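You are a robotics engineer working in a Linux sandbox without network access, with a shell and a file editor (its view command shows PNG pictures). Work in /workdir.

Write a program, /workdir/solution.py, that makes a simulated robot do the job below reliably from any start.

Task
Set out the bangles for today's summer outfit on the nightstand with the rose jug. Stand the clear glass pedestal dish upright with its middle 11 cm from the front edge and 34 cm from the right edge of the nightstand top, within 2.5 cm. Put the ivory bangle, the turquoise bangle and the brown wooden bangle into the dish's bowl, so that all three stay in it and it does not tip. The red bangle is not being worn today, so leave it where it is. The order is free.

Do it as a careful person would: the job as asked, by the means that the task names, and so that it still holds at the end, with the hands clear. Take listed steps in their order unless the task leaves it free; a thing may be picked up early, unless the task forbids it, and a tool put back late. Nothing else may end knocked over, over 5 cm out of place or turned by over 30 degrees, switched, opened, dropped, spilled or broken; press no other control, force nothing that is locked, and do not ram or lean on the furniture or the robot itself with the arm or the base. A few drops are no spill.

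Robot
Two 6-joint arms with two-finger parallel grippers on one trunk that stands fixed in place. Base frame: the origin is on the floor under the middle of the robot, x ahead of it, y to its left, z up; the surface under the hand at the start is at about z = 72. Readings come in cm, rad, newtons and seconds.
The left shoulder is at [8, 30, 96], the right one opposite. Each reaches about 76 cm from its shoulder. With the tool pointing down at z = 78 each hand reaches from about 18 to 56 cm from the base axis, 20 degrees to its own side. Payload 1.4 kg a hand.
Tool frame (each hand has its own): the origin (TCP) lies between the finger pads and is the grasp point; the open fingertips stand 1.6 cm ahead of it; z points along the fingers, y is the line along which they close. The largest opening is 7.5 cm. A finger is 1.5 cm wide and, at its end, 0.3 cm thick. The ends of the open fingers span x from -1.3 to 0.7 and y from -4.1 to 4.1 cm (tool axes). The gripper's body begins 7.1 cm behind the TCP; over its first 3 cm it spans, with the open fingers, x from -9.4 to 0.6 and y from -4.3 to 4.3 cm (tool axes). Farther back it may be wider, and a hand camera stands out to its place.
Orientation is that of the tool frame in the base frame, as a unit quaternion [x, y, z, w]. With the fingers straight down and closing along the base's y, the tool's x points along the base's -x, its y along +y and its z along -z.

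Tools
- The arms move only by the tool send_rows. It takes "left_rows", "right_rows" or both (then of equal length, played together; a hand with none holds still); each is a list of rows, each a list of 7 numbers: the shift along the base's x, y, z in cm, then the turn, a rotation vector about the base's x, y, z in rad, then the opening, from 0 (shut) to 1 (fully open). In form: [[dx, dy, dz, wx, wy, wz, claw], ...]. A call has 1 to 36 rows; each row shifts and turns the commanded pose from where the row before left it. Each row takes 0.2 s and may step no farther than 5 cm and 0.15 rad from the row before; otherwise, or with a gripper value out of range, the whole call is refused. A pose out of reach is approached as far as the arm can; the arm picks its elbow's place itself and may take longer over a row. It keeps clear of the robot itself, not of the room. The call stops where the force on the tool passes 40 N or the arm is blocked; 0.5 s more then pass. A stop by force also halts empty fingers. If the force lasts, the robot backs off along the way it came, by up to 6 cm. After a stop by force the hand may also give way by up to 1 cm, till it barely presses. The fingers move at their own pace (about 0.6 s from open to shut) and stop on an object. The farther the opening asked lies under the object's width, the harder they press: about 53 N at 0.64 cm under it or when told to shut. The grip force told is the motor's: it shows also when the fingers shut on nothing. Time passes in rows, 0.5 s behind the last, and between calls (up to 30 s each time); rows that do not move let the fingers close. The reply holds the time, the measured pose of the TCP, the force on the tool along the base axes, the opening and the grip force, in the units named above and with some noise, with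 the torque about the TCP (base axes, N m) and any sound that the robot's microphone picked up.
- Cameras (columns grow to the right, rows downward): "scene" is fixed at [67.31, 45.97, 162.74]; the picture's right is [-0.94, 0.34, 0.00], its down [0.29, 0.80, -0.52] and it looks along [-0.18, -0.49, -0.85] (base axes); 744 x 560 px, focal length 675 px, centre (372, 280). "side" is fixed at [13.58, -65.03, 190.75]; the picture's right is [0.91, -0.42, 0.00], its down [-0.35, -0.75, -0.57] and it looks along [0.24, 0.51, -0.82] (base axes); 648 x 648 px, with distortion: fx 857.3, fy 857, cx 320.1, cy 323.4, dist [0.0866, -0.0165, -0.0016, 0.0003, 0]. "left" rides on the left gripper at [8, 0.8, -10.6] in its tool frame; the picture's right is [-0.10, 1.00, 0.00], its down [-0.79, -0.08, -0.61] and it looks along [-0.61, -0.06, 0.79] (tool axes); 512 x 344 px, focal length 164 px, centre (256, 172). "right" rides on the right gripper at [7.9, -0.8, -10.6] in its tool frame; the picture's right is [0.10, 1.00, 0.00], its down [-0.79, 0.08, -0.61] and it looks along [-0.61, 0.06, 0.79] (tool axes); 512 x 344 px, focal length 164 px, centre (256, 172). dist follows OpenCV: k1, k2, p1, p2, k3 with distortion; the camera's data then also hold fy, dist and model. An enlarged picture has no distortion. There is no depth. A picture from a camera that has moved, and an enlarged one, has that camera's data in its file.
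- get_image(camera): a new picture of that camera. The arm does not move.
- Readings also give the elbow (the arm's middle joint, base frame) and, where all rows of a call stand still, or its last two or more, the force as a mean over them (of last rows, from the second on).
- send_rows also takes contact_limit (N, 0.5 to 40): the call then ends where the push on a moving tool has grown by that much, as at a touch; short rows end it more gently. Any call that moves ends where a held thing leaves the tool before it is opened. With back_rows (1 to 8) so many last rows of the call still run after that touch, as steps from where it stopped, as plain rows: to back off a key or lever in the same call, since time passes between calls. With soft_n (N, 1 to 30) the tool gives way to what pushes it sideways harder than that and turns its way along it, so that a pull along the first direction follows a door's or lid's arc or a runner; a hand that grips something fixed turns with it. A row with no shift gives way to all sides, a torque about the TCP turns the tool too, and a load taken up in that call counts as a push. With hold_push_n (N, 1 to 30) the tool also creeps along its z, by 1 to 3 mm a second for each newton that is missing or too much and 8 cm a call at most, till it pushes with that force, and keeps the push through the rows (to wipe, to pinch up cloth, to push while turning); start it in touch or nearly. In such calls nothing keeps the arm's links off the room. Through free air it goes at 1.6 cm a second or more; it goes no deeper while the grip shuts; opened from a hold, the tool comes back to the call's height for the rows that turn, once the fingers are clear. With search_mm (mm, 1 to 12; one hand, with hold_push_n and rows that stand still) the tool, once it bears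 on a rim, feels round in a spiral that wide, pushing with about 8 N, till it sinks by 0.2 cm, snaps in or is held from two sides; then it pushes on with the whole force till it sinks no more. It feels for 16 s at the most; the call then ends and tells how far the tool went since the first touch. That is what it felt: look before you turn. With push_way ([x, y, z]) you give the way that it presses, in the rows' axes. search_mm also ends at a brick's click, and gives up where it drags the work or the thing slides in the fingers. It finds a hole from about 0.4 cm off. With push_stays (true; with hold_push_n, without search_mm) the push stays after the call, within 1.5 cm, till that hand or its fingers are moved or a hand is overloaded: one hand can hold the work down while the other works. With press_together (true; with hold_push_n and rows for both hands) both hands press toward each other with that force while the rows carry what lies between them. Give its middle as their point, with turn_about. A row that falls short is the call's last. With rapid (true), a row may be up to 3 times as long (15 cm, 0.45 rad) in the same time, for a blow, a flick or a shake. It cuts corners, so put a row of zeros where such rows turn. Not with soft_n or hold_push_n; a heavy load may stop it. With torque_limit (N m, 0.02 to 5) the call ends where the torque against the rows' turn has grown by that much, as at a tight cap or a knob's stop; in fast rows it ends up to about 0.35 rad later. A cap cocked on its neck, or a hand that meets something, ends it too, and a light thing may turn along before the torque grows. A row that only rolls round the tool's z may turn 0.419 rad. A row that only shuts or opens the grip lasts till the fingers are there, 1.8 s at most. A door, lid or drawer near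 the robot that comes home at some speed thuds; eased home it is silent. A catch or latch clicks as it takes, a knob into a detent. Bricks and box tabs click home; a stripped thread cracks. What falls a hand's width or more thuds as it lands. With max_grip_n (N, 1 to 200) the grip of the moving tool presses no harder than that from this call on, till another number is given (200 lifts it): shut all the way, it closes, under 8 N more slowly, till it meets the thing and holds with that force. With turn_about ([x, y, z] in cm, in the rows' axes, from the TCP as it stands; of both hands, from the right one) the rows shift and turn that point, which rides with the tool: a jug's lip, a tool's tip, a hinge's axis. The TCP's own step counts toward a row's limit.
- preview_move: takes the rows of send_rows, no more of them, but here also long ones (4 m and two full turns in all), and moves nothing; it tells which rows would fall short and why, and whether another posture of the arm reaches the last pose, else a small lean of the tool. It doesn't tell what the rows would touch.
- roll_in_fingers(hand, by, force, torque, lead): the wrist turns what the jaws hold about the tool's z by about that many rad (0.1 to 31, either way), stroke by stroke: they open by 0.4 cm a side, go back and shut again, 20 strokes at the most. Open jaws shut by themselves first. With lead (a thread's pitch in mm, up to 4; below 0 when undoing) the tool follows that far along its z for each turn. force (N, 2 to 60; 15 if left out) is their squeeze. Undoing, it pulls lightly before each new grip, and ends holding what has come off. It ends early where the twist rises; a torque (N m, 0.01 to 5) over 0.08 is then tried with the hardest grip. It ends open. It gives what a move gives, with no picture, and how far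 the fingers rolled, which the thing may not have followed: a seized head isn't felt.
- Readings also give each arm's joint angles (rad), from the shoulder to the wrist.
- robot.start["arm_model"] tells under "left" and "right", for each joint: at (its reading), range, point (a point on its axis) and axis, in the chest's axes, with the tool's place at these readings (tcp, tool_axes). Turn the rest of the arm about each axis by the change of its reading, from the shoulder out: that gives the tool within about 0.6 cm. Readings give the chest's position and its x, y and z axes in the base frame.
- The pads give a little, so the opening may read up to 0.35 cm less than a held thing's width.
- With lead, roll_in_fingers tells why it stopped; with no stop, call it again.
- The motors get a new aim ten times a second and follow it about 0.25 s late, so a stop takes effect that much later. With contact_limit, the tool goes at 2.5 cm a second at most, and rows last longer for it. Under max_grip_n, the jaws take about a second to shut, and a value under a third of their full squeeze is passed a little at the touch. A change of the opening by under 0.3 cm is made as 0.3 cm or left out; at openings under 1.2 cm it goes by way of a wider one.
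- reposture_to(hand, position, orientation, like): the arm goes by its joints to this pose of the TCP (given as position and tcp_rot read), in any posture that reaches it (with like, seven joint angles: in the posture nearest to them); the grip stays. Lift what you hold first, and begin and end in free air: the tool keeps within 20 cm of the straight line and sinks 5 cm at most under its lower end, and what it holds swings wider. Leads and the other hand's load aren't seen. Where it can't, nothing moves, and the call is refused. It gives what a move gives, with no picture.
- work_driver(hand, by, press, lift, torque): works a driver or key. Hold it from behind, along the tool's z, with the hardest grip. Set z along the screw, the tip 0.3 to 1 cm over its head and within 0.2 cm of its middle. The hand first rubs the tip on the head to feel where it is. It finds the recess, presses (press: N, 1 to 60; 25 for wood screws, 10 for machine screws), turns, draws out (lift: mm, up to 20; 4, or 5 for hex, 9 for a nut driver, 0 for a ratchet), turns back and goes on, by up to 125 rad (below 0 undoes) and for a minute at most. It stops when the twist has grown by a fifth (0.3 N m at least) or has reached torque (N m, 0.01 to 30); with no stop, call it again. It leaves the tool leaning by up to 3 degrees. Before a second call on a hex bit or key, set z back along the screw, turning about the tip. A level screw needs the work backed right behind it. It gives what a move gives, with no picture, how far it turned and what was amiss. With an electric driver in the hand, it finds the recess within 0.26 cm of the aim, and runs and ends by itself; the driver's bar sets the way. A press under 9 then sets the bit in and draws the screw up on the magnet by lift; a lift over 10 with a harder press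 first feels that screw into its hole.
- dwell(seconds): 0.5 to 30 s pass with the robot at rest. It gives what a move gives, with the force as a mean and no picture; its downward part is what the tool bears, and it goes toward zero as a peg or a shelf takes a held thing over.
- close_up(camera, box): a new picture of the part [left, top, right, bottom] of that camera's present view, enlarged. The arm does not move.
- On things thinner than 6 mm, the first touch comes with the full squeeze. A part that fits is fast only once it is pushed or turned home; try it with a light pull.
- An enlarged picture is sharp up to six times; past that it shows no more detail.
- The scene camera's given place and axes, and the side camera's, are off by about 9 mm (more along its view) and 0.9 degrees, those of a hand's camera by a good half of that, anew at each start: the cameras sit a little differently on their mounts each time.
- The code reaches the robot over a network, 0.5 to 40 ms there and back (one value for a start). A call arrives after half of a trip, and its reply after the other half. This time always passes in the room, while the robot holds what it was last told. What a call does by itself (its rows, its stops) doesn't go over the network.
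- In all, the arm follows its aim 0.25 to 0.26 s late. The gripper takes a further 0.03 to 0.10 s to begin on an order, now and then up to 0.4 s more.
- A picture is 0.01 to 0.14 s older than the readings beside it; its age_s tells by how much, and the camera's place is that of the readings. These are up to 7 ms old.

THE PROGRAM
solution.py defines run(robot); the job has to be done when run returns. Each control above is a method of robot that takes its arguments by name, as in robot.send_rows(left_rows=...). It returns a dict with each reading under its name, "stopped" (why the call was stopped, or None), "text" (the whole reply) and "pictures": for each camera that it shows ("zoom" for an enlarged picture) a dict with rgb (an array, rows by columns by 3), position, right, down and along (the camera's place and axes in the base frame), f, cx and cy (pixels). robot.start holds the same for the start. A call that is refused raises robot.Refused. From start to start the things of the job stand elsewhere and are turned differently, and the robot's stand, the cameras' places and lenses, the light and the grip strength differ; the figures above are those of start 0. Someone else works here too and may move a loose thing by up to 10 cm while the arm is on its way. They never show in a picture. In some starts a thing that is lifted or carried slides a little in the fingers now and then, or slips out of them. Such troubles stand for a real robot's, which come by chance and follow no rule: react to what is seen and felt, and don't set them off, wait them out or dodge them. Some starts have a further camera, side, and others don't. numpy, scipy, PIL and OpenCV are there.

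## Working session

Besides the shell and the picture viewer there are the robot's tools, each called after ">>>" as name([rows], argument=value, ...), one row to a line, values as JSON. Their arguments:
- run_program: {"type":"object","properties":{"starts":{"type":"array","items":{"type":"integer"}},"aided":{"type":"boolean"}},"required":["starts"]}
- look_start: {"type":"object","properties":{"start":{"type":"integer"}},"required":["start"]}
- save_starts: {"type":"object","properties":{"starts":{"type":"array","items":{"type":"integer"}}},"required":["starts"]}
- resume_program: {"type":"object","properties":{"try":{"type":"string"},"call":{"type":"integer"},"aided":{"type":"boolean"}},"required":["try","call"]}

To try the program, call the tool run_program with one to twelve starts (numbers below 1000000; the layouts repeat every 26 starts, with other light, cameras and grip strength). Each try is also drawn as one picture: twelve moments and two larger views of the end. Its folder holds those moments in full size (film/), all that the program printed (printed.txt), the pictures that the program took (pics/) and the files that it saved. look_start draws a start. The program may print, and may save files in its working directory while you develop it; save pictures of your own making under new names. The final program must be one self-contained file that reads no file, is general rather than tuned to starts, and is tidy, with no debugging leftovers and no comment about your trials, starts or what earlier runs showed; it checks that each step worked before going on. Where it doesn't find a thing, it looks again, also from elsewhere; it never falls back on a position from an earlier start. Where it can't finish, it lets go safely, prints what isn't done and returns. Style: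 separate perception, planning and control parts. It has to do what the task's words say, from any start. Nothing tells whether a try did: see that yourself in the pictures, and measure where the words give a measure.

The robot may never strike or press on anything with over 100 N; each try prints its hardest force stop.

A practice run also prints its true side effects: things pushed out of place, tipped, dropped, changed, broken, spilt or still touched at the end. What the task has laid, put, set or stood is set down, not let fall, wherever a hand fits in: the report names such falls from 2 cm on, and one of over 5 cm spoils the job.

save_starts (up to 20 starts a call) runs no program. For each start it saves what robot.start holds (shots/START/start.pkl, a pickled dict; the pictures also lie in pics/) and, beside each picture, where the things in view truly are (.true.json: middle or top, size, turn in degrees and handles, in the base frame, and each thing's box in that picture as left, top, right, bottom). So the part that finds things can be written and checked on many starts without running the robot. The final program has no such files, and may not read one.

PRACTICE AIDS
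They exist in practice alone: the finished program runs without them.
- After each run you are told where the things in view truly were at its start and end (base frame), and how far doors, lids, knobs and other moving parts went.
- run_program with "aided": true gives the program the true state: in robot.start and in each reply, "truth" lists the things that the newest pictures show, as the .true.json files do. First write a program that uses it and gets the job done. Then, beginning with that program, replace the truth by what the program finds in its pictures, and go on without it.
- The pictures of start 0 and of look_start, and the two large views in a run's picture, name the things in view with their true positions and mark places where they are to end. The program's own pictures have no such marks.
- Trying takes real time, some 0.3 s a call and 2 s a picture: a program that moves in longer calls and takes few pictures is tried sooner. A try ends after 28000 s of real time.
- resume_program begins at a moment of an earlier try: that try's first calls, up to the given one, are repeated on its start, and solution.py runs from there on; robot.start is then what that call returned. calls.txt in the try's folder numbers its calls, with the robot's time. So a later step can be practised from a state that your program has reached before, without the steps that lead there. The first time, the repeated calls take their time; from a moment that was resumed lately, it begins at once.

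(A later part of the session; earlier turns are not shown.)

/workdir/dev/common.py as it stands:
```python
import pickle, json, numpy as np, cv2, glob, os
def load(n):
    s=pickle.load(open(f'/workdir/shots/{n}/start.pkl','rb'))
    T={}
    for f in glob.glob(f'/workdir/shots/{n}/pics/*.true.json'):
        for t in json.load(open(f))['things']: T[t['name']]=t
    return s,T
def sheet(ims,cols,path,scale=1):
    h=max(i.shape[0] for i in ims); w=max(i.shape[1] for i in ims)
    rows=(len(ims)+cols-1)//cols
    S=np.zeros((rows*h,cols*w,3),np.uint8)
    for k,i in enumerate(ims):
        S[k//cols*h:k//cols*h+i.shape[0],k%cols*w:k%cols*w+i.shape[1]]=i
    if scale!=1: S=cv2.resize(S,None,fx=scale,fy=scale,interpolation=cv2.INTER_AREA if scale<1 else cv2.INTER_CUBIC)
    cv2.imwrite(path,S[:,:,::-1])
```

View /workdir/view/scene0.png

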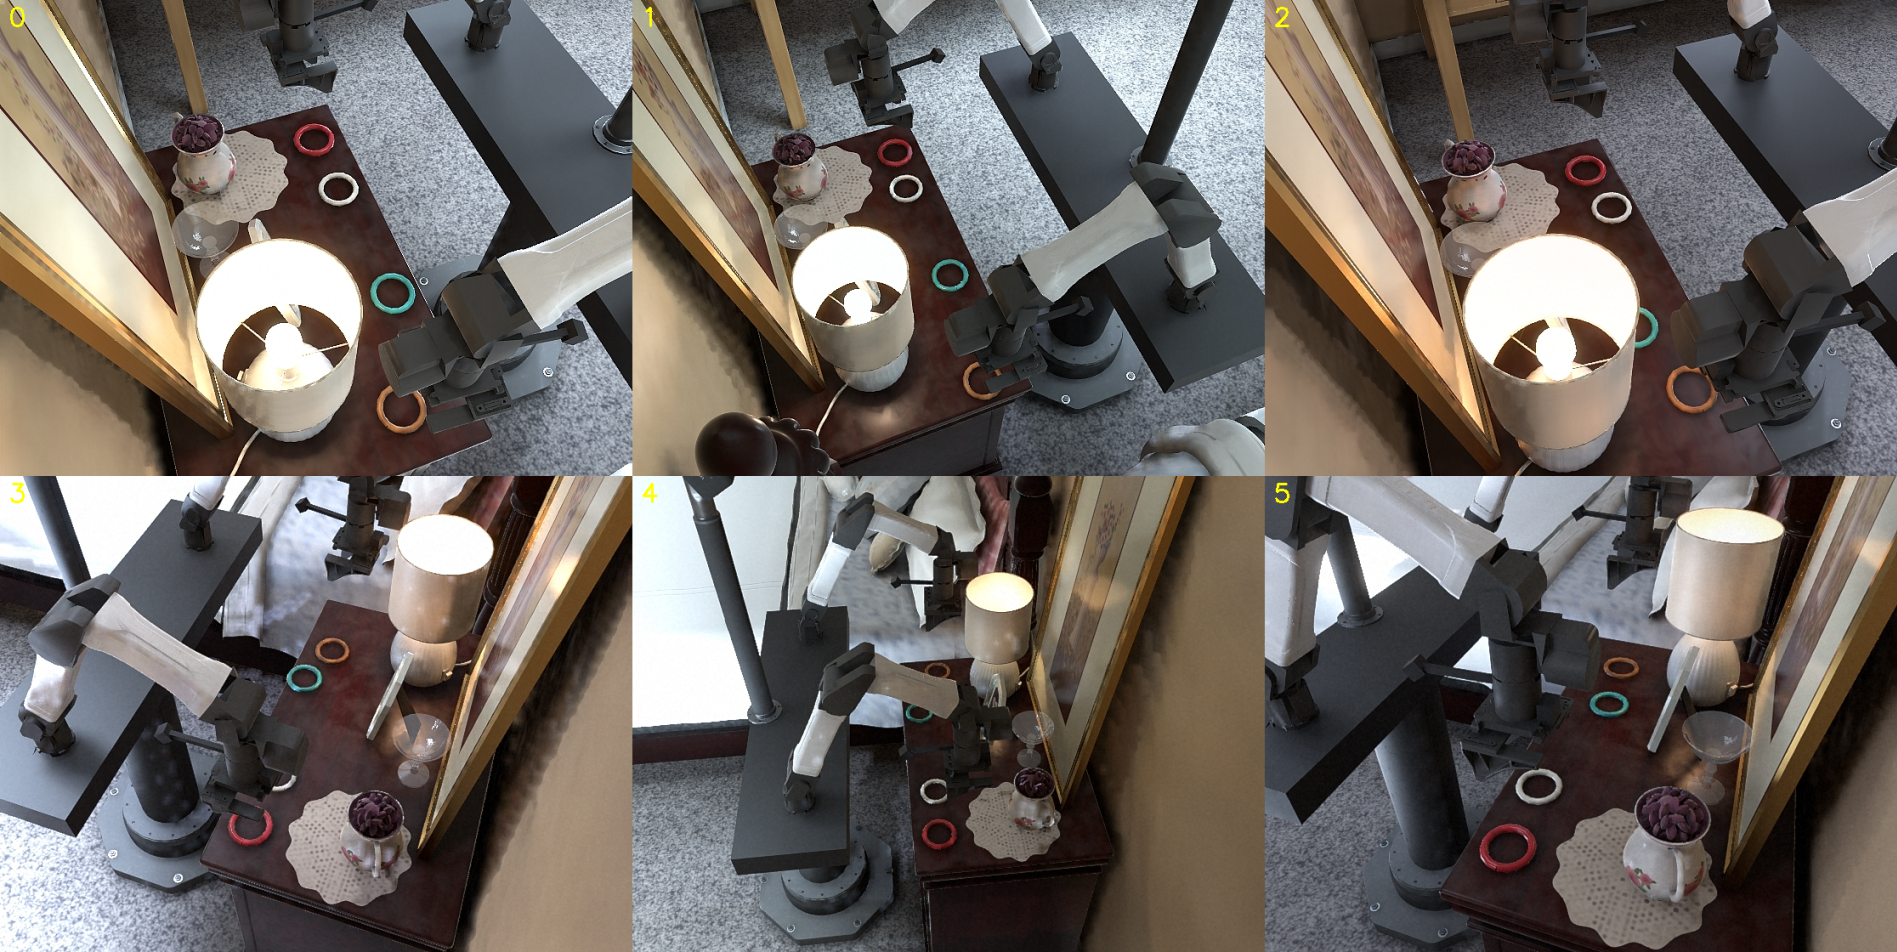

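View /workdir/view/scene1.png

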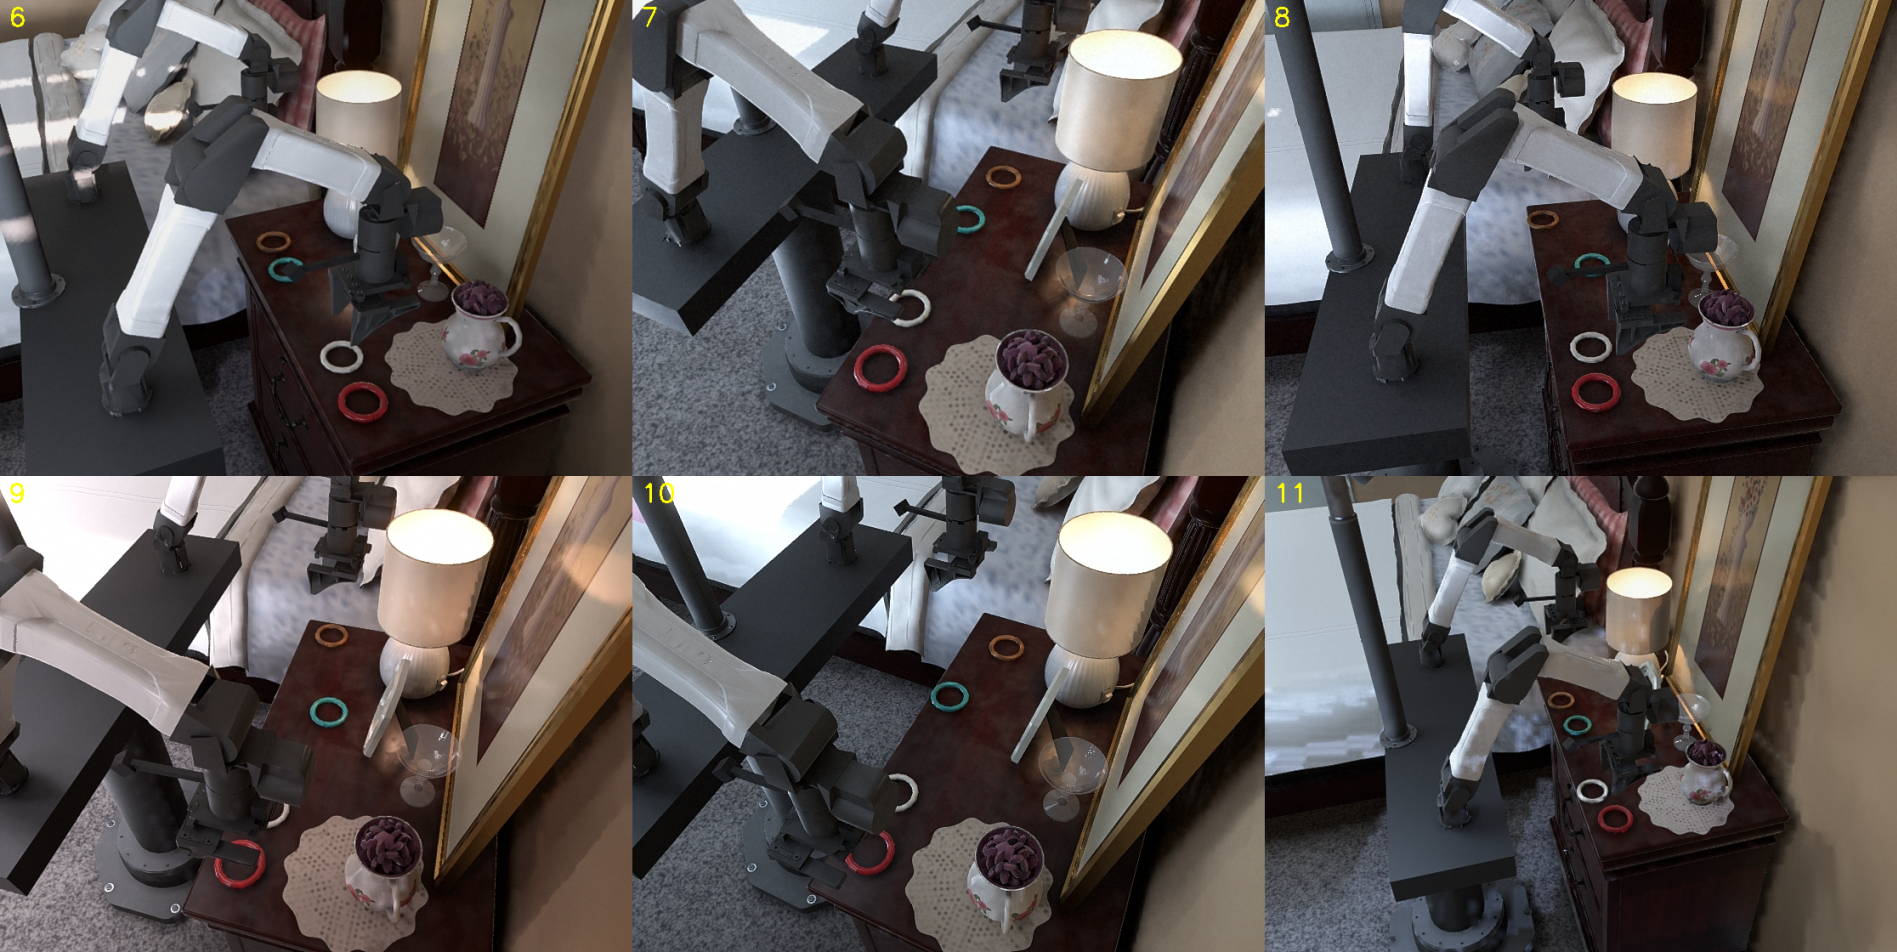

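View /workdir/view/side0.png

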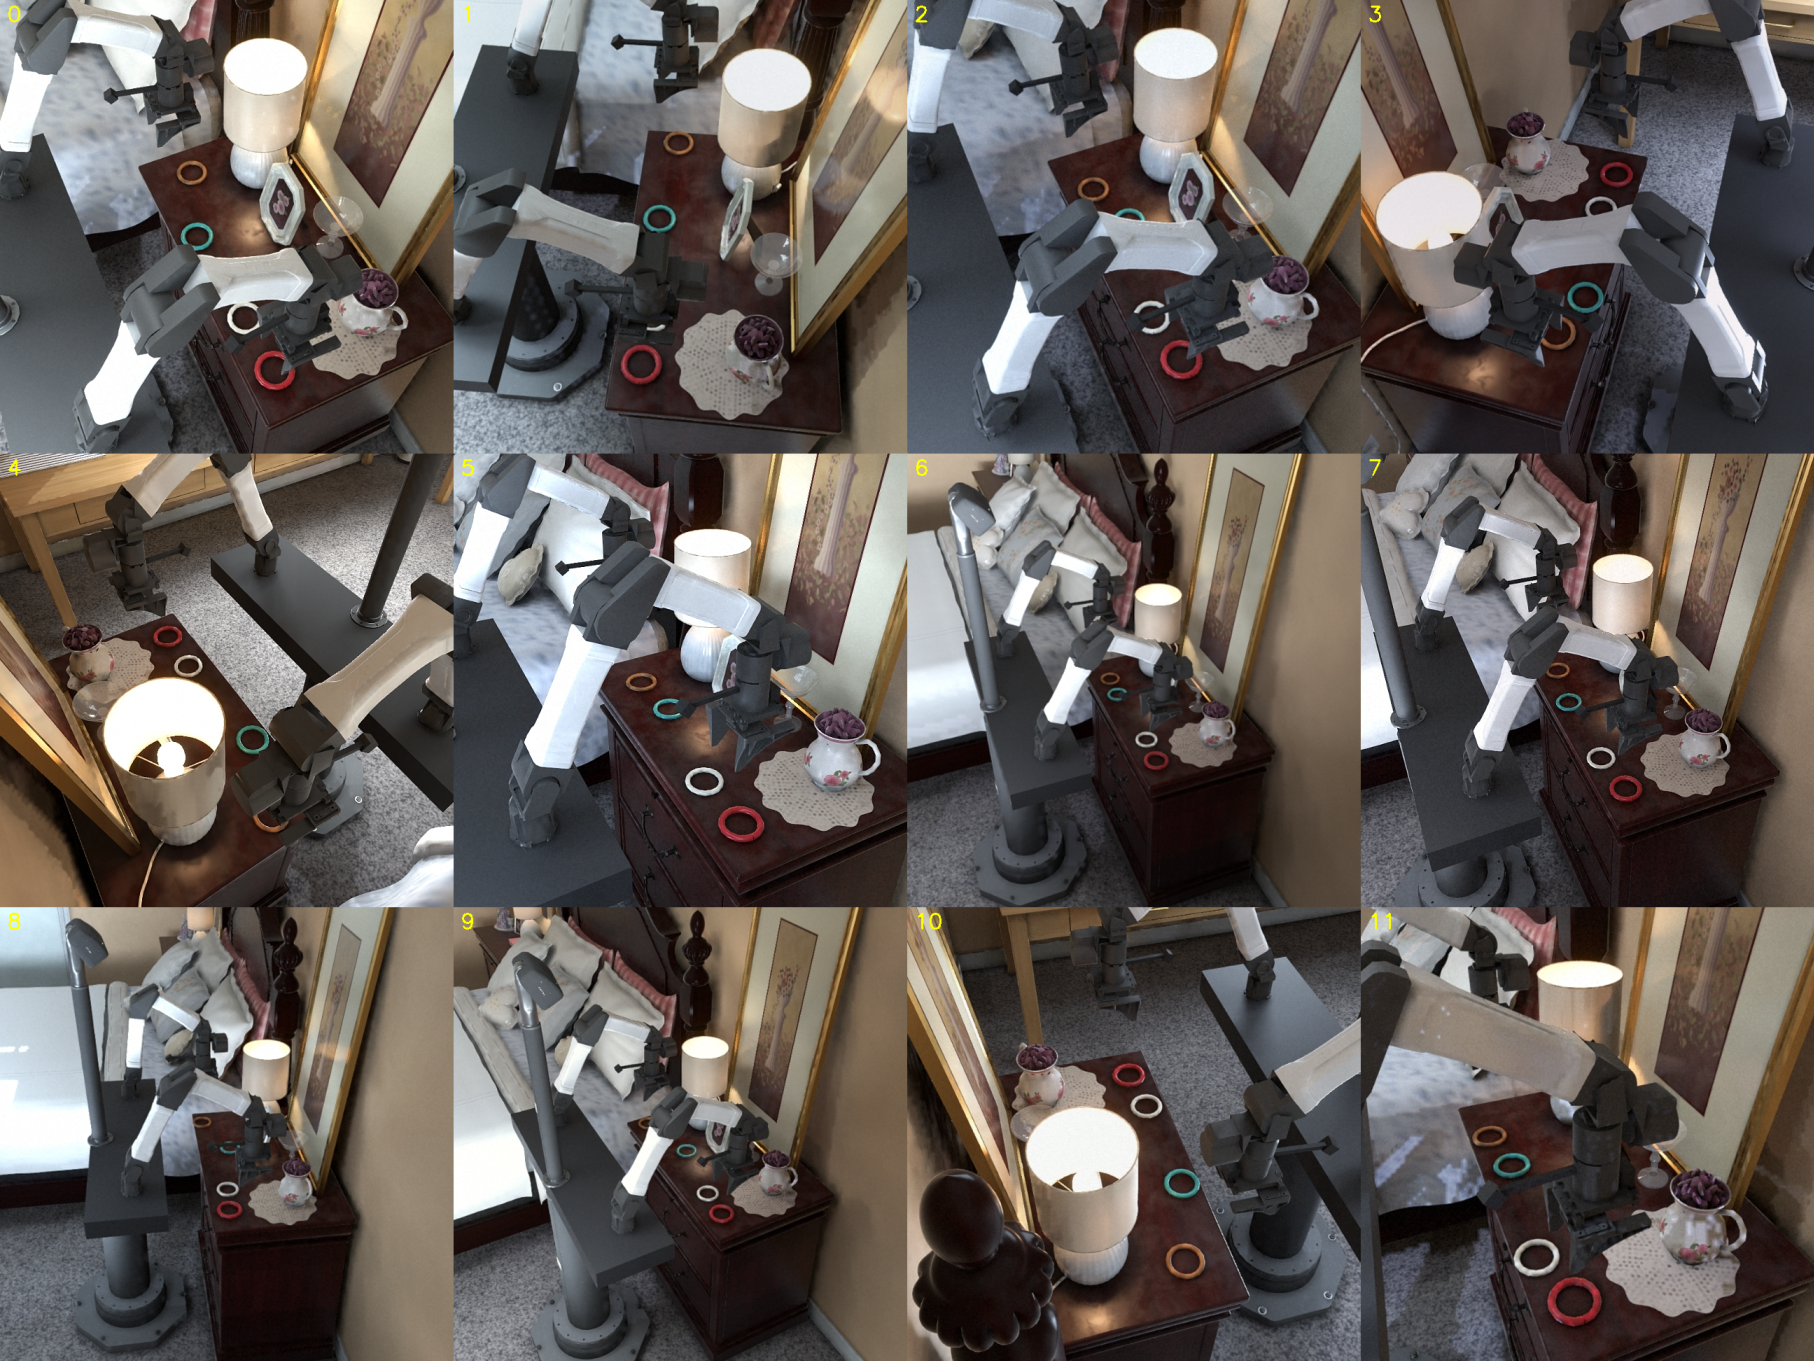

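View /workdir/view/hand0.png

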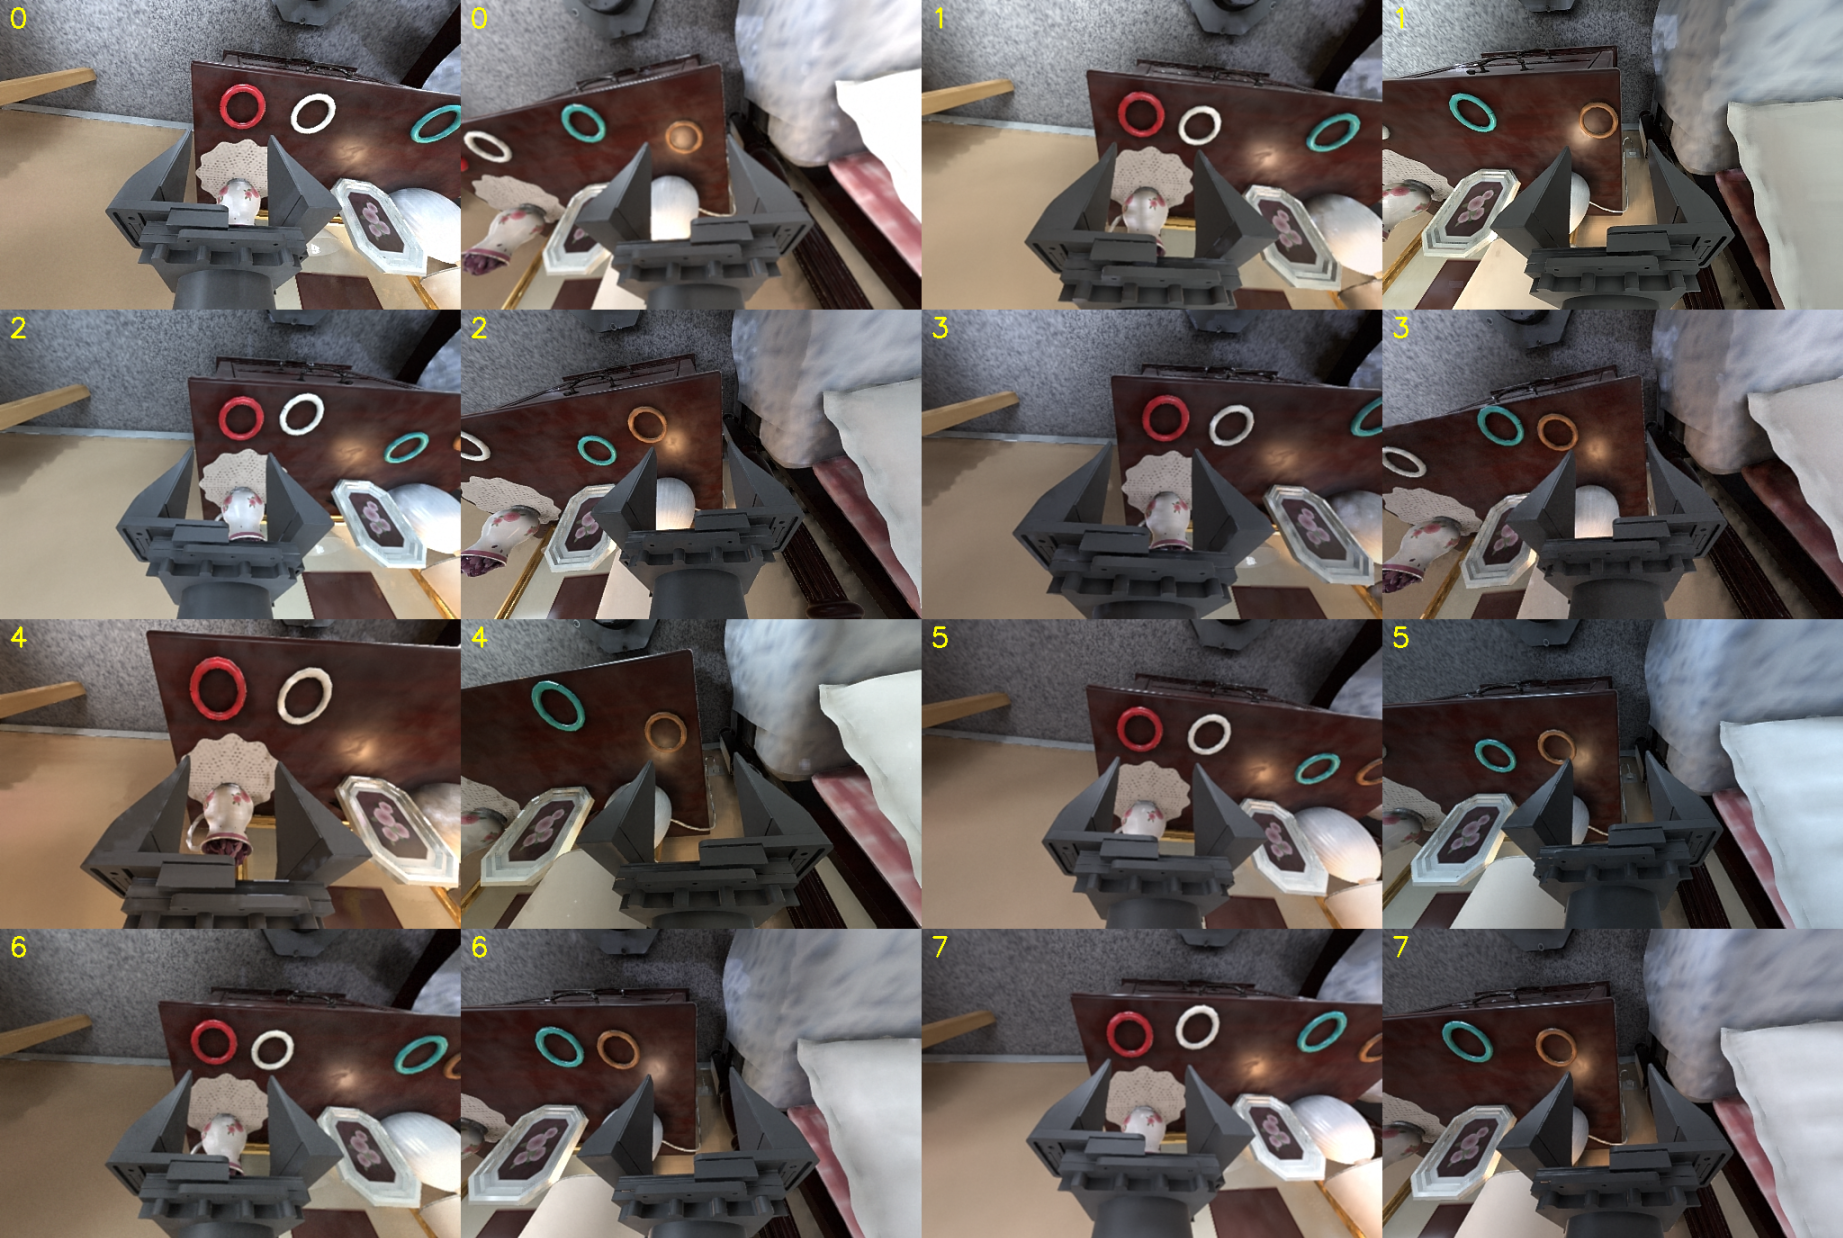

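```bash
cd /workdir/dev; python3 -c "
from common import *
from scipy.spatial.transform import Rotation as R
np.set_printoptions(precision=2,suppress=True)
for n in range(40):
    s,T=load(n)
    o=[]
    for h in ('left','right'):
        p=s['pictures'][h]; Rt=R.from_quat(s[h+'_tcp_rot']).as_matrix()
        o+=[Rt.T@(p['position']-np.array(s[h+'_position'])),Rt.T@p['along'],p['f'],'dist' in p, s[h+'_position']]
    print(n,*o)
names=set()
for n in range(40):
    s,T=load(n); names|=set(T)
print(names)
"
cat > /workdir/solution.py <<'E'
import numpy as np, time, pickle
def proj(p,X):
    d=np.array(X)-p['position']; z=d@p['along']
    return np.array([p['cx']+p['f']*(d@p['right'])/z,p['cy']+p['f']*(d@p['down'])/z]),z
def run(robot):
    s=robot.start
    T={t['name']:t for t in (s['truth']['things'] if isinstance(s['truth'],dict) and 'things' in s['truth'] else s['truth'])}
    print(type(s['truth']), list(T))
    print([a for a in dir(robot) if not a.startswith('_')])
    out=[]
    for c in ('scene','side'):
        p=s['pictures'][c]
        for X,w in ((T['glass pedestal dish']['centre'],11),(np.array(s['right_position'])+[0,0,9],18)):
            u,z=proj(p,X); h=w*p['f']/z
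            t=time.time()
            r=robot.close_up(camera=c,box=[int(u[0]-h),int(u[1]-h),int(u[0]+h),int(u[1]+h)])
            z=r['pictures']['zoom']
            print(time.time()-t,r['text'],{k:(v.shape if k=='rgb' else v) for k,v in z.items()}, list(r), list(r['pictures']))
    t=time.time()
    r=robot.send_rows(right_rows=[[0,0,1,0,0,0,1]]*3)
    print(time.time()-t,r['text'],list(r),list(r['pictures']))
    r=robot.preview_move(right_rows=[[30,0,1,0,0,0,1]])
    print(r)
    for box in ([0,0,512,344],[156,100,356,234],[200,120,280,200]):
        r=robot.close_up(camera='right',box=box)
        z=r['pictures']['zoom']
        print(r['text'],{k:(v.shape if k=='rgb' else v) for k,v in z.items()})
E
```

```text
0 [  8.     0.85 -10.71] [-0.61 -0.06  0.79] 164.3 False [39.81, 30.41, 88.59] [  7.9   -0.82 -10.63] [-0.61  0.06  0.79] 164.3 False [39.73, -29.96, 88.46]
1 [  7.91   0.85 -10.7 ] [-0.61 -0.06  0.79] 164.3 False [39.32, 30.12, 88.88] [  7.96  -0.84 -10.66] [-0.61  0.06  0.79] 164.3 False [39.77, -30.22, 88.44]
2 [  8.02   0.81 -10.71] [-0.61 -0.06  0.79] 164.3 False [39.27, 29.97, 89.08] [  7.87  -0.83 -10.64] [-0.61  0.06  0.79] 164.3 False [39.65, -30.27, 88.45]
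3 [  7.97   0.72 -10.73] [-0.61 -0.06  0.79] 164.3 False [39.82, 30.02, 88.53] [  7.95  -0.72 -10.66] [-0.61  0.06  0.79] 164.3 False [39.76, -30.29, 88.48]
4 [  8.     0.82 -10.71] [-0.61 -0.06  0.79] 164.3 False [39.8, 30.28, 88.53] [  7.91  -0.81 -10.66] [-0.61  0.06  0.79] 164.3 False [39.65, -30.23, 88.43]
5 [  8.01   0.76 -10.67] [-0.61 -0.06  0.79] 164.3 False [39.81, 29.98, 88.67] [  7.93  -0.72 -10.65] [-0.61  0.06  0.79] 164.3 False [39.77, -30.04, 88.46]
6 [  8.01   0.75 -10.71] [-0.61 -0.06  0.79] 164.3 False [39.9, 30.19, 88.48] [  7.9   -0.76 -10.63] [-0.61  0.06  0.79] 164.3 False [39.81, -29.95, 88.46]
7 [  7.89   0.78 -10.72] [-0.61 -0.06  0.79] 164.3 False [39.74, 30.3, 88.52] [  7.99  -0.77 -10.66] [-0.61  0.06  0.79] 164.3 False [39.78, -30.22, 88.47]
8 [  7.94   0.88 -10.69] [-0.61 -0.06  0.79] 164.3 False [30.65, 29.99, 88.49] [  7.97  -0.85 -10.65] [-0.61  0.06  0.79] 164.3 False [39.7, -30.24, 88.43]
9 [  7.86   0.81 -10.71] [-0.61 -0.06  0.79] 164.3 False [39.82, 30.0, 88.57] [  8.01  -0.82 -10.65] [-0.61  0.06  0.79] 164.3 False [39.94, -30.28, 88.5]
10 [  7.91   0.79 -10.7 ] [-0.61 -0.06  0.79] 164.3 False [30.58, 30.02, 88.48] [  8.    -0.8  -10.67] [-0.61  0.06  0.79] 164.3 False [39.67, -30.28, 88.44]
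11 [  8.03   0.76 -10.7 ] [-0.61 -0.06  0.79] 164.3 False [39.84, 29.72, 88.51] [  7.89  -0.78 -10.65] [-0.61  0.06  0.79] 164.3 False [39.77, -29.92, 88.43]
12 [  8.     0.87 -10.73] [-0.61 -0.06  0.79] 164.3 False [30.58, 29.94, 88.43] [  7.87  -0.84 -10.66] [-0.61  0.06  0.79] 164.3 False [39.73, -29.93, 88.43]
13 [  7.97   0.8  -10.69] [-0.61 -0.06  0.79] 164.3 False [30.66, 30.01, 88.44] [  7.92  -0.82 -10.61] [-0.61  0.06  0.79] 164.3 False [39.45, -30.16, 88.45]
14 [  7.91   0.84 -10.68] [-0.61 -0.06  0.79] 164.3 False [30.46, 29.99, 88.46] [  8.01  -0.84 -10.63] [-0.61  0.06  0.79] 164.3 False [39.63, -30.27, 88.43]
15 [  7.98   0.75 -10.71] [-0.61 -0.06  0.79] 164.3 False [39.79, 30.26, 88.58] [  7.89  -0.76 -10.65] [-0.61  0.06  0.79] 164.3 False [39.75, -30.27, 88.47]
16 [  7.91   0.86 -10.73] [-0.61 -0.06  0.79] 164.3 False [30.53, 30.04, 88.44] [  7.96  -0.85 -10.63] [-0.61  0.06  0.79] 164.3 False [39.43, -29.95, 88.42]
17 [  7.84   0.8  -10.7 ] [-0.61 -0.06  0.79] 164.3 False [39.68, 30.31, 88.49] [  7.99  -0.76 -10.66] [-0.61  0.06  0.79] 164.3 False [39.76, -30.3, 88.43]
18 [  8.03   0.79 -10.68] [-0.61 -0.06  0.79] 164.3 False [30.7, 29.76, 88.55] [  7.91  -0.78 -10.64] [-0.61  0.06  0.79] 164.3 False [39.77, -30.31, 88.44]
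19 [  8.03   0.81 -10.73] [-0.61 -0.06  0.79] 164.3 False [39.64, 30.08, 89.39] [  7.52  -0.79 -10.21] [-0.61  0.06  0.79] 164.3 False [40.07, -30.22, 88.98]
20 [  8.04   0.77 -10.69] [-0.61 -0.06  0.79] 164.3 False [39.77, 29.94, 88.55] [  7.88  -0.72 -10.66] [-0.61  0.06  0.79] 164.3 False [39.81, -29.95, 88.46]
21 [  8.04   0.73 -10.69] [-0.61 -0.06  0.79] 164.3 False [39.73, 30.0, 88.56] [  7.87  -0.75 -10.63] [-0.61  0.06  0.79] 164.3 False [39.75, -30.3, 88.46]
22 [  7.77   0.82 -10.53] [-0.61 -0.06  0.79] 164.3 False [39.68, 29.91, 88.52] [  7.96  -0.81 -10.68] [-0.61  0.06  0.79] 164.3 False [39.71, -30.27, 88.42]
23 [  7.98   0.7  -10.69] [-0.61 -0.06  0.79] 164.3 False [39.72, 29.99, 88.46] [  7.96  -0.72 -10.64] [-0.61  0.06  0.79] 164.3 False [39.74, -30.12, 88.44]
24 [  7.93   0.69 -10.69] [-0.61 -0.06  0.79] 164.3 False [39.7, 29.89, 88.55] [  7.95  -0.7  -10.66] [-0.61  0.06  0.79] 164.3 False [39.83, -30.28, 88.45]
25 [  7.89   0.84 -10.71] [-0.61 -0.06  0.79] 164.3 False [39.53, 30.18, 89.36] [  8.12  -0.8  -10.59] [-0.61  0.06  0.79] 164.3 False [39.76, -30.05, 88.44]
26 [  7.83   0.78 -10.72] [-0.61 -0.06  0.79] 164.3 False [39.81, 30.09, 88.54] [  8.02  -0.76 -10.67] [-0.61  0.06  0.79] 164.3 False [39.73, -30.07, 88.41]
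27 [  7.98   0.92 -10.73] [-0.61 -0.06  0.79] 164.3 False [39.33, 30.05, 88.9] [  7.82  -0.87 -10.51] [-0.61  0.06  0.79] 164.3 False [39.71, -29.98, 88.43]
28 [  7.97   0.81 -10.68] [-0.61 -0.06  0.79] 164.3 False [39.3, 29.77, 89.13] [  7.91  -0.79 -10.63] [-0.61  0.06  0.79] 164.3 False [39.63, -30.3, 88.45]
29 [  7.98   0.71 -10.7 ] [-0.61 -0.06  0.79] 164.3 False [39.79, 30.31, 88.56] [  7.88  -0.74 -10.64] [-0.61  0.06  0.79] 164.3 False [39.76, -30.32, 88.47]
30 [  8.26   0.75 -10.5 ] [-0.61 -0.06  0.79] 164.3 False [39.79, 30.29, 88.52] [  7.93  -0.74 -10.63] [-0.61  0.06  0.79] 164.3 False [39.65, -30.23, 88.46]
31 [  7.9    0.81 -10.72] [-0.61 -0.06  0.79] 164.3 False [39.78, 30.02, 88.55] [  8.02  -0.8  -10.66] [-0.61  0.06  0.79] 164.3 False [39.76, -30.03, 88.45]
32 [  7.86   0.79 -10.5 ] [-0.61 -0.06  0.79] 164.3 False [39.9, 29.9, 88.52] [  7.89  -0.88 -10.67] [-0.61  0.06  0.79] 164.3 False [39.83, -29.93, 88.45]
33 [  8.04   0.87 -10.7 ] [-0.61 -0.06  0.79] 164.3 False [39.71, 30.25, 88.59] [  7.89  -0.86 -10.66] [-0.61  0.06  0.79] 164.3 False [39.76, -30.23, 88.48]
34 [  7.88   0.78 -10.71] [-0.61 -0.06  0.79] 164.3 False [30.56, 30.06, 88.49] [  8.04  -0.82 -10.65] [-0.61  0.06  0.79] 164.3 False [39.71, -29.95, 88.45]
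35 [  7.89   0.77 -10.69] [-0.61 -0.06  0.79] 164.3 False [39.79, 29.97, 88.45] [  7.96  -0.74 -10.65] [-0.61  0.06  0.79] 164.3 False [39.95, -30.18, 88.47]
36 [  8.     0.83 -10.69] [-0.61 -0.06  0.79] 164.3 False [30.64, 29.77, 88.51] [  7.9   -0.82 -10.66] [-0.61  0.06  0.79] 164.3 False [39.7, -30.27, 88.45]
37 [  7.9    0.81 -10.67] [-0.61 -0.06  0.79] 164.3 False [39.82, 30.28, 88.57] [  8.    -0.83 -10.65] [-0.61  0.06  0.79] 164.3 False [39.76, -30.29, 88.45]
38 [  7.89   0.73 -10.69] [-0.61 -0.06  0.79] 164.3 False [30.6, 29.81, 88.5] [  7.98  -0.76 -10.66] [-0.61  0.06  0.79] 164.3 False [39.74, -30.29, 88.43]
39 [  7.92   0.9  -10.71] [-0.61 -0.06  0.79] 164.3 False [30.65, 30.01, 88.46] [  7.95  -0.83 -10.65] [-0.61  0.06  0.79] 164.3 False [39.42, -30.03, 88.42]
{'dried petal ball', 'red bangle', 'right pull-out tray', 'right nightstand top', 'glass compote', 'ivory bangle', 'turquoise bangle', 'right lamp switch', 'rose jug', 'right felt-lined drawer', 'glass pedestal dish', 'lace doily', 'white octagonal photo frame', 'right bedside lamp', 'wooden bangle'}
```

>>> run_program(starts=[5], aided=true)

```text
start 5: the program ran to its end; ended at 1 s after 9 calls; force stops 0; side effects: none; picture: runs/003_start5/film.png
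truly, at the start (base frame, cm): glass pedestal dish middle [68.0, -11.5, 78.4], turned -90.0 degrees; right nightstand top top [45.0, -5.5, 72.0], turned -90.0 degrees; ivory bangle middle [41.6, -20.0, 72.5], turned 176.0 degrees; glass compote top [68.0, -11.5, 80.9], turned -90.0 degrees; turquoise bangle middle [46.4, 5.3, 72.5], turned -3.0 degrees; wooden bangle middle [45.2, 18.8, 72.5], turned -163.0 degrees; red bangle middle [42.0, -33.0, 72.6], turned -90.0 degrees; dried petal ball middle [64.5, -30.5, 84.8], turned -90.0 degrees; lace doily middle [60.5, -30.5, 72.0], its own corners [[55.0, -20.2, 72.1], [50.2, -36.0, 72.1], [70.8, -36.0, 72.1], [70.9, -25.0, 72.1]], 100% lying open; rose jug middle [65.1, -32.1, 79.0], turned -70.0 degrees; right bedside lamp middle [62.8, 15.9, 89.4], turned -90.0 degrees; white octagonal photo frame middle [61.6, -1.6, 81.5], turned -93.0 degrees; right lamp switch middle [69.2, 11.4, 77.1], turned to 12.0 degrees (shut -12.0, open 12.0); right felt-lined drawer middle [53.3, -5.5, 64.1], slid to 0.0 (shut 0.0, open 27.0); right pull-out tray middle [57.8, -5.5, 58.3], slid to 0.0 (shut 0.0, open 26.0)
truly, at the end (base frame, cm): glass pedestal dish middle [68.0, -11.5, 78.4], turned -90.0 degrees; right nightstand top top [45.0, -5.5, 72.0], turned -90.0 degrees; ivory bangle middle [41.6, -20.0, 72.5], turned 176.0 degrees; glass compote top [68.0, -11.5, 80.9], turned -90.0 degrees; turquoise bangle middle [46.4, 5.3, 72.5], turned -3.0 degrees; wooden bangle middle [45.2, 18.8, 72.5], turned -163.0 degrees; red bangle middle [42.0, -33.0, 72.6], turned -90.0 degrees; dried petal ball middle [64.5, -30.5, 84.8], turned -90.0 degrees; right bedside lamp middle [62.8, 15.9, 89.4], turned -90.0 degrees; rose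 jug middle [65.1, -32.1, 79.0], turned -70.0 degrees; lace doily middle [60.5, -30.5, 72.0], its own corners [[55.0, -20.2, 72.1], [50.2, -36.0, 72.1], [70.8, -36.0, 72.1], [70.9, -25.0, 72.1]], 100% lying open; white octagonal photo frame middle [61.6, -1.6, 81.5], turned -93.0 degrees; right lamp switch middle [69.2, 11.4, 77.1], turned to 12.0 degrees (shut -12.0, open 12.0); right felt-lined drawer middle [53.3, -5.5, 64.1], slid to 0.0 (shut 0.0, open 27.0); right pull-out tray middle [57.8, -5.5, 58.3], slid to 0.0 (shut 0.0, open 26.0)
truly, parts that move: right lamp switch turns from -12 (shut) to 12 (open) degrees: 12 at the start, 12 to 12 on the way, 12 at the end; right felt-lined drawer slides from 0 (shut) to 270 (open) mm: 0 at the start, 0 to 0 on the way, 0 at the end; right pull-out tray slides from 0 (shut) to 260 (open) mm: 0 at the start, 0 to 0 on the way, 0 at the end
 1.4], 'yaw': -163.0, 'tilt': 0, 'foot_top_z': [71.8, 73.2]}, {'name': 'red bangle', 'centre': [42.0, -33.0, 72.6], 'size': [8.8, 8.8, 1.7], 'yaw': -90.0, 'tilt': 0, 'foot_top_z': [71.8, 73.4]}, {'name': 'dried petal ball', 'centre': [64.5, -30.5, 84.8], 'size': [7.2, 7.2, 7.2], 'yaw': -90.0, 'tilt': 0, 'foot_top_z': [81.2, 88.4]}, {'name': 'right bedside lamp', 'centre': [62.8, 15.9, 89.4], 'size': [17.5, 17.5, 34.8], 'yaw': -90.0, 'tilt': 0, 'foot_top_z': [72.0, 106.8]}, {'name': 'rose jug', 'centre': [65.1, -32.1, 79.0], 'size': [14.6, 10.9, 13.9], 'yaw': -70.0, 'tilt': 0, 'foot_top_z': [72.0, 86.0]}, {'name': 'lace doily', 'centre': [60.5, -30.5, 72.0], 'corners': [[72.3, -30.5, 72.1], [60.5, -18.7, 72.1], [48.7, -30.5, 72.1], [60.5, -42.3, 72.1]], 'top_z': 72.2, 'own_corners': [[55.0, -20.2, 72.1], [50.2, -36.0, 72.1], [70.8, -36.0, 72.1], [70.9, -25.0, 72.1]], 'lies_open': 1.0},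 {'name': 'white octagonal photo frame', 'centre': [61.6, -1.6, 81.5], 'size': [14.5, 9.8, 18.9], 'yaw': -93.0, 'tilt': 0, 'foot_top_z': [72.0, 90.9]}, {'name': 'right lamp switch', 'centre': [69.2, 11.4, 77.1], 'moves': 'turns', 'axis': [0.57, 0.82, 0.0], 'pivot': [69.0, 11.5, 77.1], 'now': 12.0, 'shut_open': [-12.0, 12.0]}, {'name': 'right felt-lined drawer', 'centre': [53.3, -5.5, 64.1], 'handles': [[37.0, -5.5, 66.5]], 'moves': 'slides', 'axis': [-1.0, 0.0, 0.0], 'now': 0.0, 'shut_open': [0.0, 27.0]}, {'name': 'right pull-out tray', 'centre': [57.8, -5.5, 58.3], 'handles': [[36.9, -5.5, 58.3]], 'moves': 'slides', 'axis': [-1.0, 0.0, 0.0], 'now': 0.0, 'shut_open': [0.0, 26.0]}], 'pictures': {}}
1.00 times; it has an f, cx and cy of its own {'position': array([ 31.85, -30.9 , 101.59]), 'right': array([-0.0979,  0.9952,  0.0081]), 'down': array([0.7969, 0.0735, 0.5997]), 'along': array([ 0.5962,  0.0651, -0.8002]), 'f': 164.3, 'cx': 256.0, 'cy': 172.0, 'age_s': 0.05, 'rgb': (344, 512, 3)}
2.56 times; it has an f, cx and cy of its own {'position': array([ 31.85, -30.89, 101.59]), 'right': array([-0.0984,  0.9951,  0.0081]), 'down': array([0.7969, 0.0738, 0.5996]), 'along': array([ 0.596 ,  0.0654, -0.8002]), 'f': 420.7, 'cx': 256.0, 'cy': 184.8, 'age_s': 0.047, 'rgb': (344, 512, 3)}
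4.30 times; it has an f, cx and cy of its own {'position': array([ 31.85, -30.88, 101.58]), 'right': array([-0.0986,  0.9951,  0.0081]), 'down': array([0.7969, 0.074 , 0.5996]), 'along': array([ 0.596 ,  0.0656, -0.8002]), 'f': 706.7, 'cx': 324.8, 'cy': 223.6, 'age_s': 0.033, 'rgb': (344, 512, 3)}
```

```bash
cd /workdir; ls -R runs/003_start5 | head -60; cat runs/003_start5/calls.txt; cut -c1-700 runs/003_start5/printed.txt | head -50
```

```text
runs/003_start5:
calls.txt
film
film.png
pics
printed.txt
solution.py

runs/003_start5/film:
00_0s.png
01_0s.png
02_0s.png
03_0s.png
04_0s.png
05_0s.png
06_1s.png
07_1s.png
08_1s.png
09_1s.png
10_1s.png
11_1s.png

runs/003_start5/pics:
000_left.json
000_left.png
000_right.json
000_right.png
000_scene.json
000_scene.png
000_side.json
000_side.png
001_zoom.json
001_zoom.png
002_zoom.json
002_zoom.png
003_zoom.json
003_zoom.png
004_zoom.json
004_zoom.png
007_zoom.json
007_zoom.png
008_zoom.json
008_zoom.png
009_zoom.json
009_zoom.png
1 0.1 s close_up
2 0.1 s close_up
3 0.1 s close_up
4 0.2 s close_up
5 1.3 s send_rows
6 1.3 s preview_move
7 1.4 s close_up
8 1.4 s close_up
9 1.4 s close_up
<class 'list'> ['glass pedestal dish', 'right nightstand top', 'ivory bangle', 'glass compote', 'turquoise bangle', 'wooden bangle', 'red bangle', 'dried petal ball', 'lace doily', 'rose jug', 'right bedside lamp', 'white octagonal photo frame', 'right lamp switch', 'right felt-lined drawer', 'right pull-out tray']
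['Refused', 'start']
0.6803395748138428 3.46 times; it has an f, cx and cy of its own {'position': array([ 67.13, -75.54, 136.87]), 'right': array([0.9451, 0.3268, 0.    ]), 'down': array([ 0.2013, -0.5822, -0.7877]), 'along': array([-0.2574,  0.7445, -0.616 ]), 'f': 2113.8, 'cx': -175.9, 'cy': 55.3, 'age_s': 0.033, 'rgb': (560, 744, 3)} ['stopped', 'text', '3.46 times; it has an f, cx and cy of its own', 'truth', 'pictures'] ['zoom']
0.6521825790405273 1.66 times; it has an f, cx and cy of its own {'position': array([ 67.13, -75.54, 136.87]), 'right': array([0.9451, 0.3268, 0.    ]), 'down': array([ 0.2013, -0.5822, -0.7877]), 'along': array([-0.2574,  0.7445, -0.616 ]), 'f': 1016.1, 'cx': 544.0, 'cy': 295.8, 'age_s': 0.03, 'rgb': (560, 744, 3)} ['stopped', 'text', '1.66 times; it has an f, cx and cy of its own', 'truth', 'pictures'] ['zoom']
0.8208308219909668 4.57 times; it has an f, cx and cy of its own {'position': array([ -3.85, -97.26, 154.19]), 'right': array([ 0.8903, -0.4554,  0.    ]), 'down': array([-0.2444, -0.4779, -0.8437]), 'along': array([ 0.3842,  0.7512, -0.5368]), 'f': 3916.2, 'cx': -405.2, 'cy': 166.2, 'age_s': 0.028, 'rgb': (648, 648, 3)} ['stopped', 'text', '4.57 times; it has an f, cx and cy of its own', 'truth', 'pictures'] ['zoom']
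0.7900621891021729 2.06 times; it has an f, cx and cy of its own {'position': array([ -3.85, -97.26, 154.19]), 'right': array([ 0.8903, -0.4554,  0.    ]), 'down': array([-0.2444, -0.4779, -0.8437]), 'along': array([ 0.3842,  0.7512, -0.5368]), 'f': 1766.5, 'cx': 177.1, 'cy': 233.5, 'age_s': 0.034, 'rgb': (648, 648, 3)} ['stopped', 'text', '2.06 times; it has an f, cx and cy of its own', 'truth', 'pictures'] ['zoom']
0.7795906066894531 clock: 1.3
left_position: [39.81, 29.96, 88.67]
left_tcp_rot: [0.005, 1.0, 0.004, 0.003]
left_wrist_force: [-0.3, -0.1, -0.2]
left_ft_torque: [-0.03, 0.0, -0.02]
left_finger_gap: 7.5
left_grip_force: 0.1
left_joint angles: [0.005, 0.463, 0.0, 1.625, 1.045, 1.578, -0.005]
left_elbow: [19.81, 29.87, 119.59]
right_position: [39.6, -30.1, 90.79]
right_tcp_rot: [0.001, 1.0, 0.003, -0.008]
right_wrist_force: [1.3, 0.3, -3.2]
right_ft_torque: [0.01, -0.03, -0.04]
right_finger_gap: 7.5
right_grip_force: 0.0
right_joint angles: [-0.005, 0.457, 0.0, 1.552, 1.15, 1.564, -0.003]
right_elbow: [19.61, -30.09, 119.7]
right joints allow a turn about the tool's z of: [2.094, -2.094]
chest position: [0.01, 0.01, 96.0]
chest axes: [[1.0, 0.0, 0.0], [0.0, 1.0, 0.0], [0.0, 0.0, 1.0]] ['stopped', 'text', 'clock', 'left_position', 'left_tcp_rot', 'left_wrist_force', 'left_ft_torque', 'left_finger_gap', 'left_grip_force', 'left_joint angles', 'left_elbow', 'right_position', 'right_tcp_rot', 'right_wrist_force', 'right_ft_torque', 'right_finger_gap', 'right_grip_force', 'right_joint angles', 'right_elbow', "right joints allow a turn about the tool's z of", 'chest position', 'chest axes', 'truth', 'pictures'] []
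{'stopped': None, 'text': 'right hand would fall short: row 1 (row 1: joint 4 at its end (1 is at the shoulder); short by 19.4 cm and 0.0 rad; no clear posture reaches the last pose from here)', 'right hand would fall short': 'row 1 (row 1: joint 4 at its end (1 is at the shoulder); short by 19.4 cm and 0.0 rad; no clear posture reaches the last pose from here)', 'truth': [{'name': 'glass pedestal dish', 'centre': [68.0, -11.5, 78.4], 'size': [10.8, 10.5, 12.9], 'yaw': -90.0, 'tilt': 0, 'foot_top_z': [72.0, 84.9]}, {'name': 'right nightstand top', 'top': [45.0, -5.5, 72.0], 'size': [66.0, 15.0], 'yaw': -90.0}, {'name': 'ivory bangle', 'centre': [41.6, -20.0, 72.5], 'size': [8.1, 8.1, 1.4], '
1.00 times; it has an f, cx and cy of its own {'position': array([ 31.85, -30.9 , 101.59]), 'right': array([-0.0979,  0.9952,  0.0081]), 'down': array([0.7969, 0.0735, 0.5997]), 'along': array([ 0.5962,  0.0651, -0.8002]), 'f': 164.3, 'cx': 256.0, 'cy': 172.0, 'age_s': 0.05, 'rgb': (344, 512, 3)}
2.56 times; it has an f, cx and cy of its own {'position': array([ 31.85, -30.89, 101.59]), 'right': array([-0.0984,  0.9951,  0.0081]), 'down': array([0.7969, 0.0738, 0.5996]), 'along': array([ 0.596 ,  0.0654, -0.8002]), 'f': 420.7, 'cx': 256.0, 'cy': 184.8, 'age_s': 0.047, 'rgb': (344, 512, 3)}
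4.30 times; it has an f, cx and cy of its own {'position': array([ 31.85, -30.88, 101.58]), 'right': array([-0.0986,  0.9951,  0.0081]), 'down': array([0.7969, 0.074 , 0.5996]), 'along': array([ 0.596 ,  0.0656, -0.8002]), 'f': 706.7, 'cx': 324.8, 'cy': 223.6, 'age_s': 0.033, 'rgb': (344, 512, 3)}
```

```bash
cd /workdir/dev; python3 -c "
from common import *
d='../runs/003_start5/pics/'
L=lambda f:cv2.imread(d+f)[:,:,::-1]
sheet([L('001_zoom.png'),L('002_zoom.png'),L('003_zoom.png'),L('004_zoom.png')],2,'../view/a.png')
sheet([L('007_zoom.png'),L('008_zoom.png'),L('009_zoom.png')],3,'../view/b.png')
"
```

```text
(no output)
```

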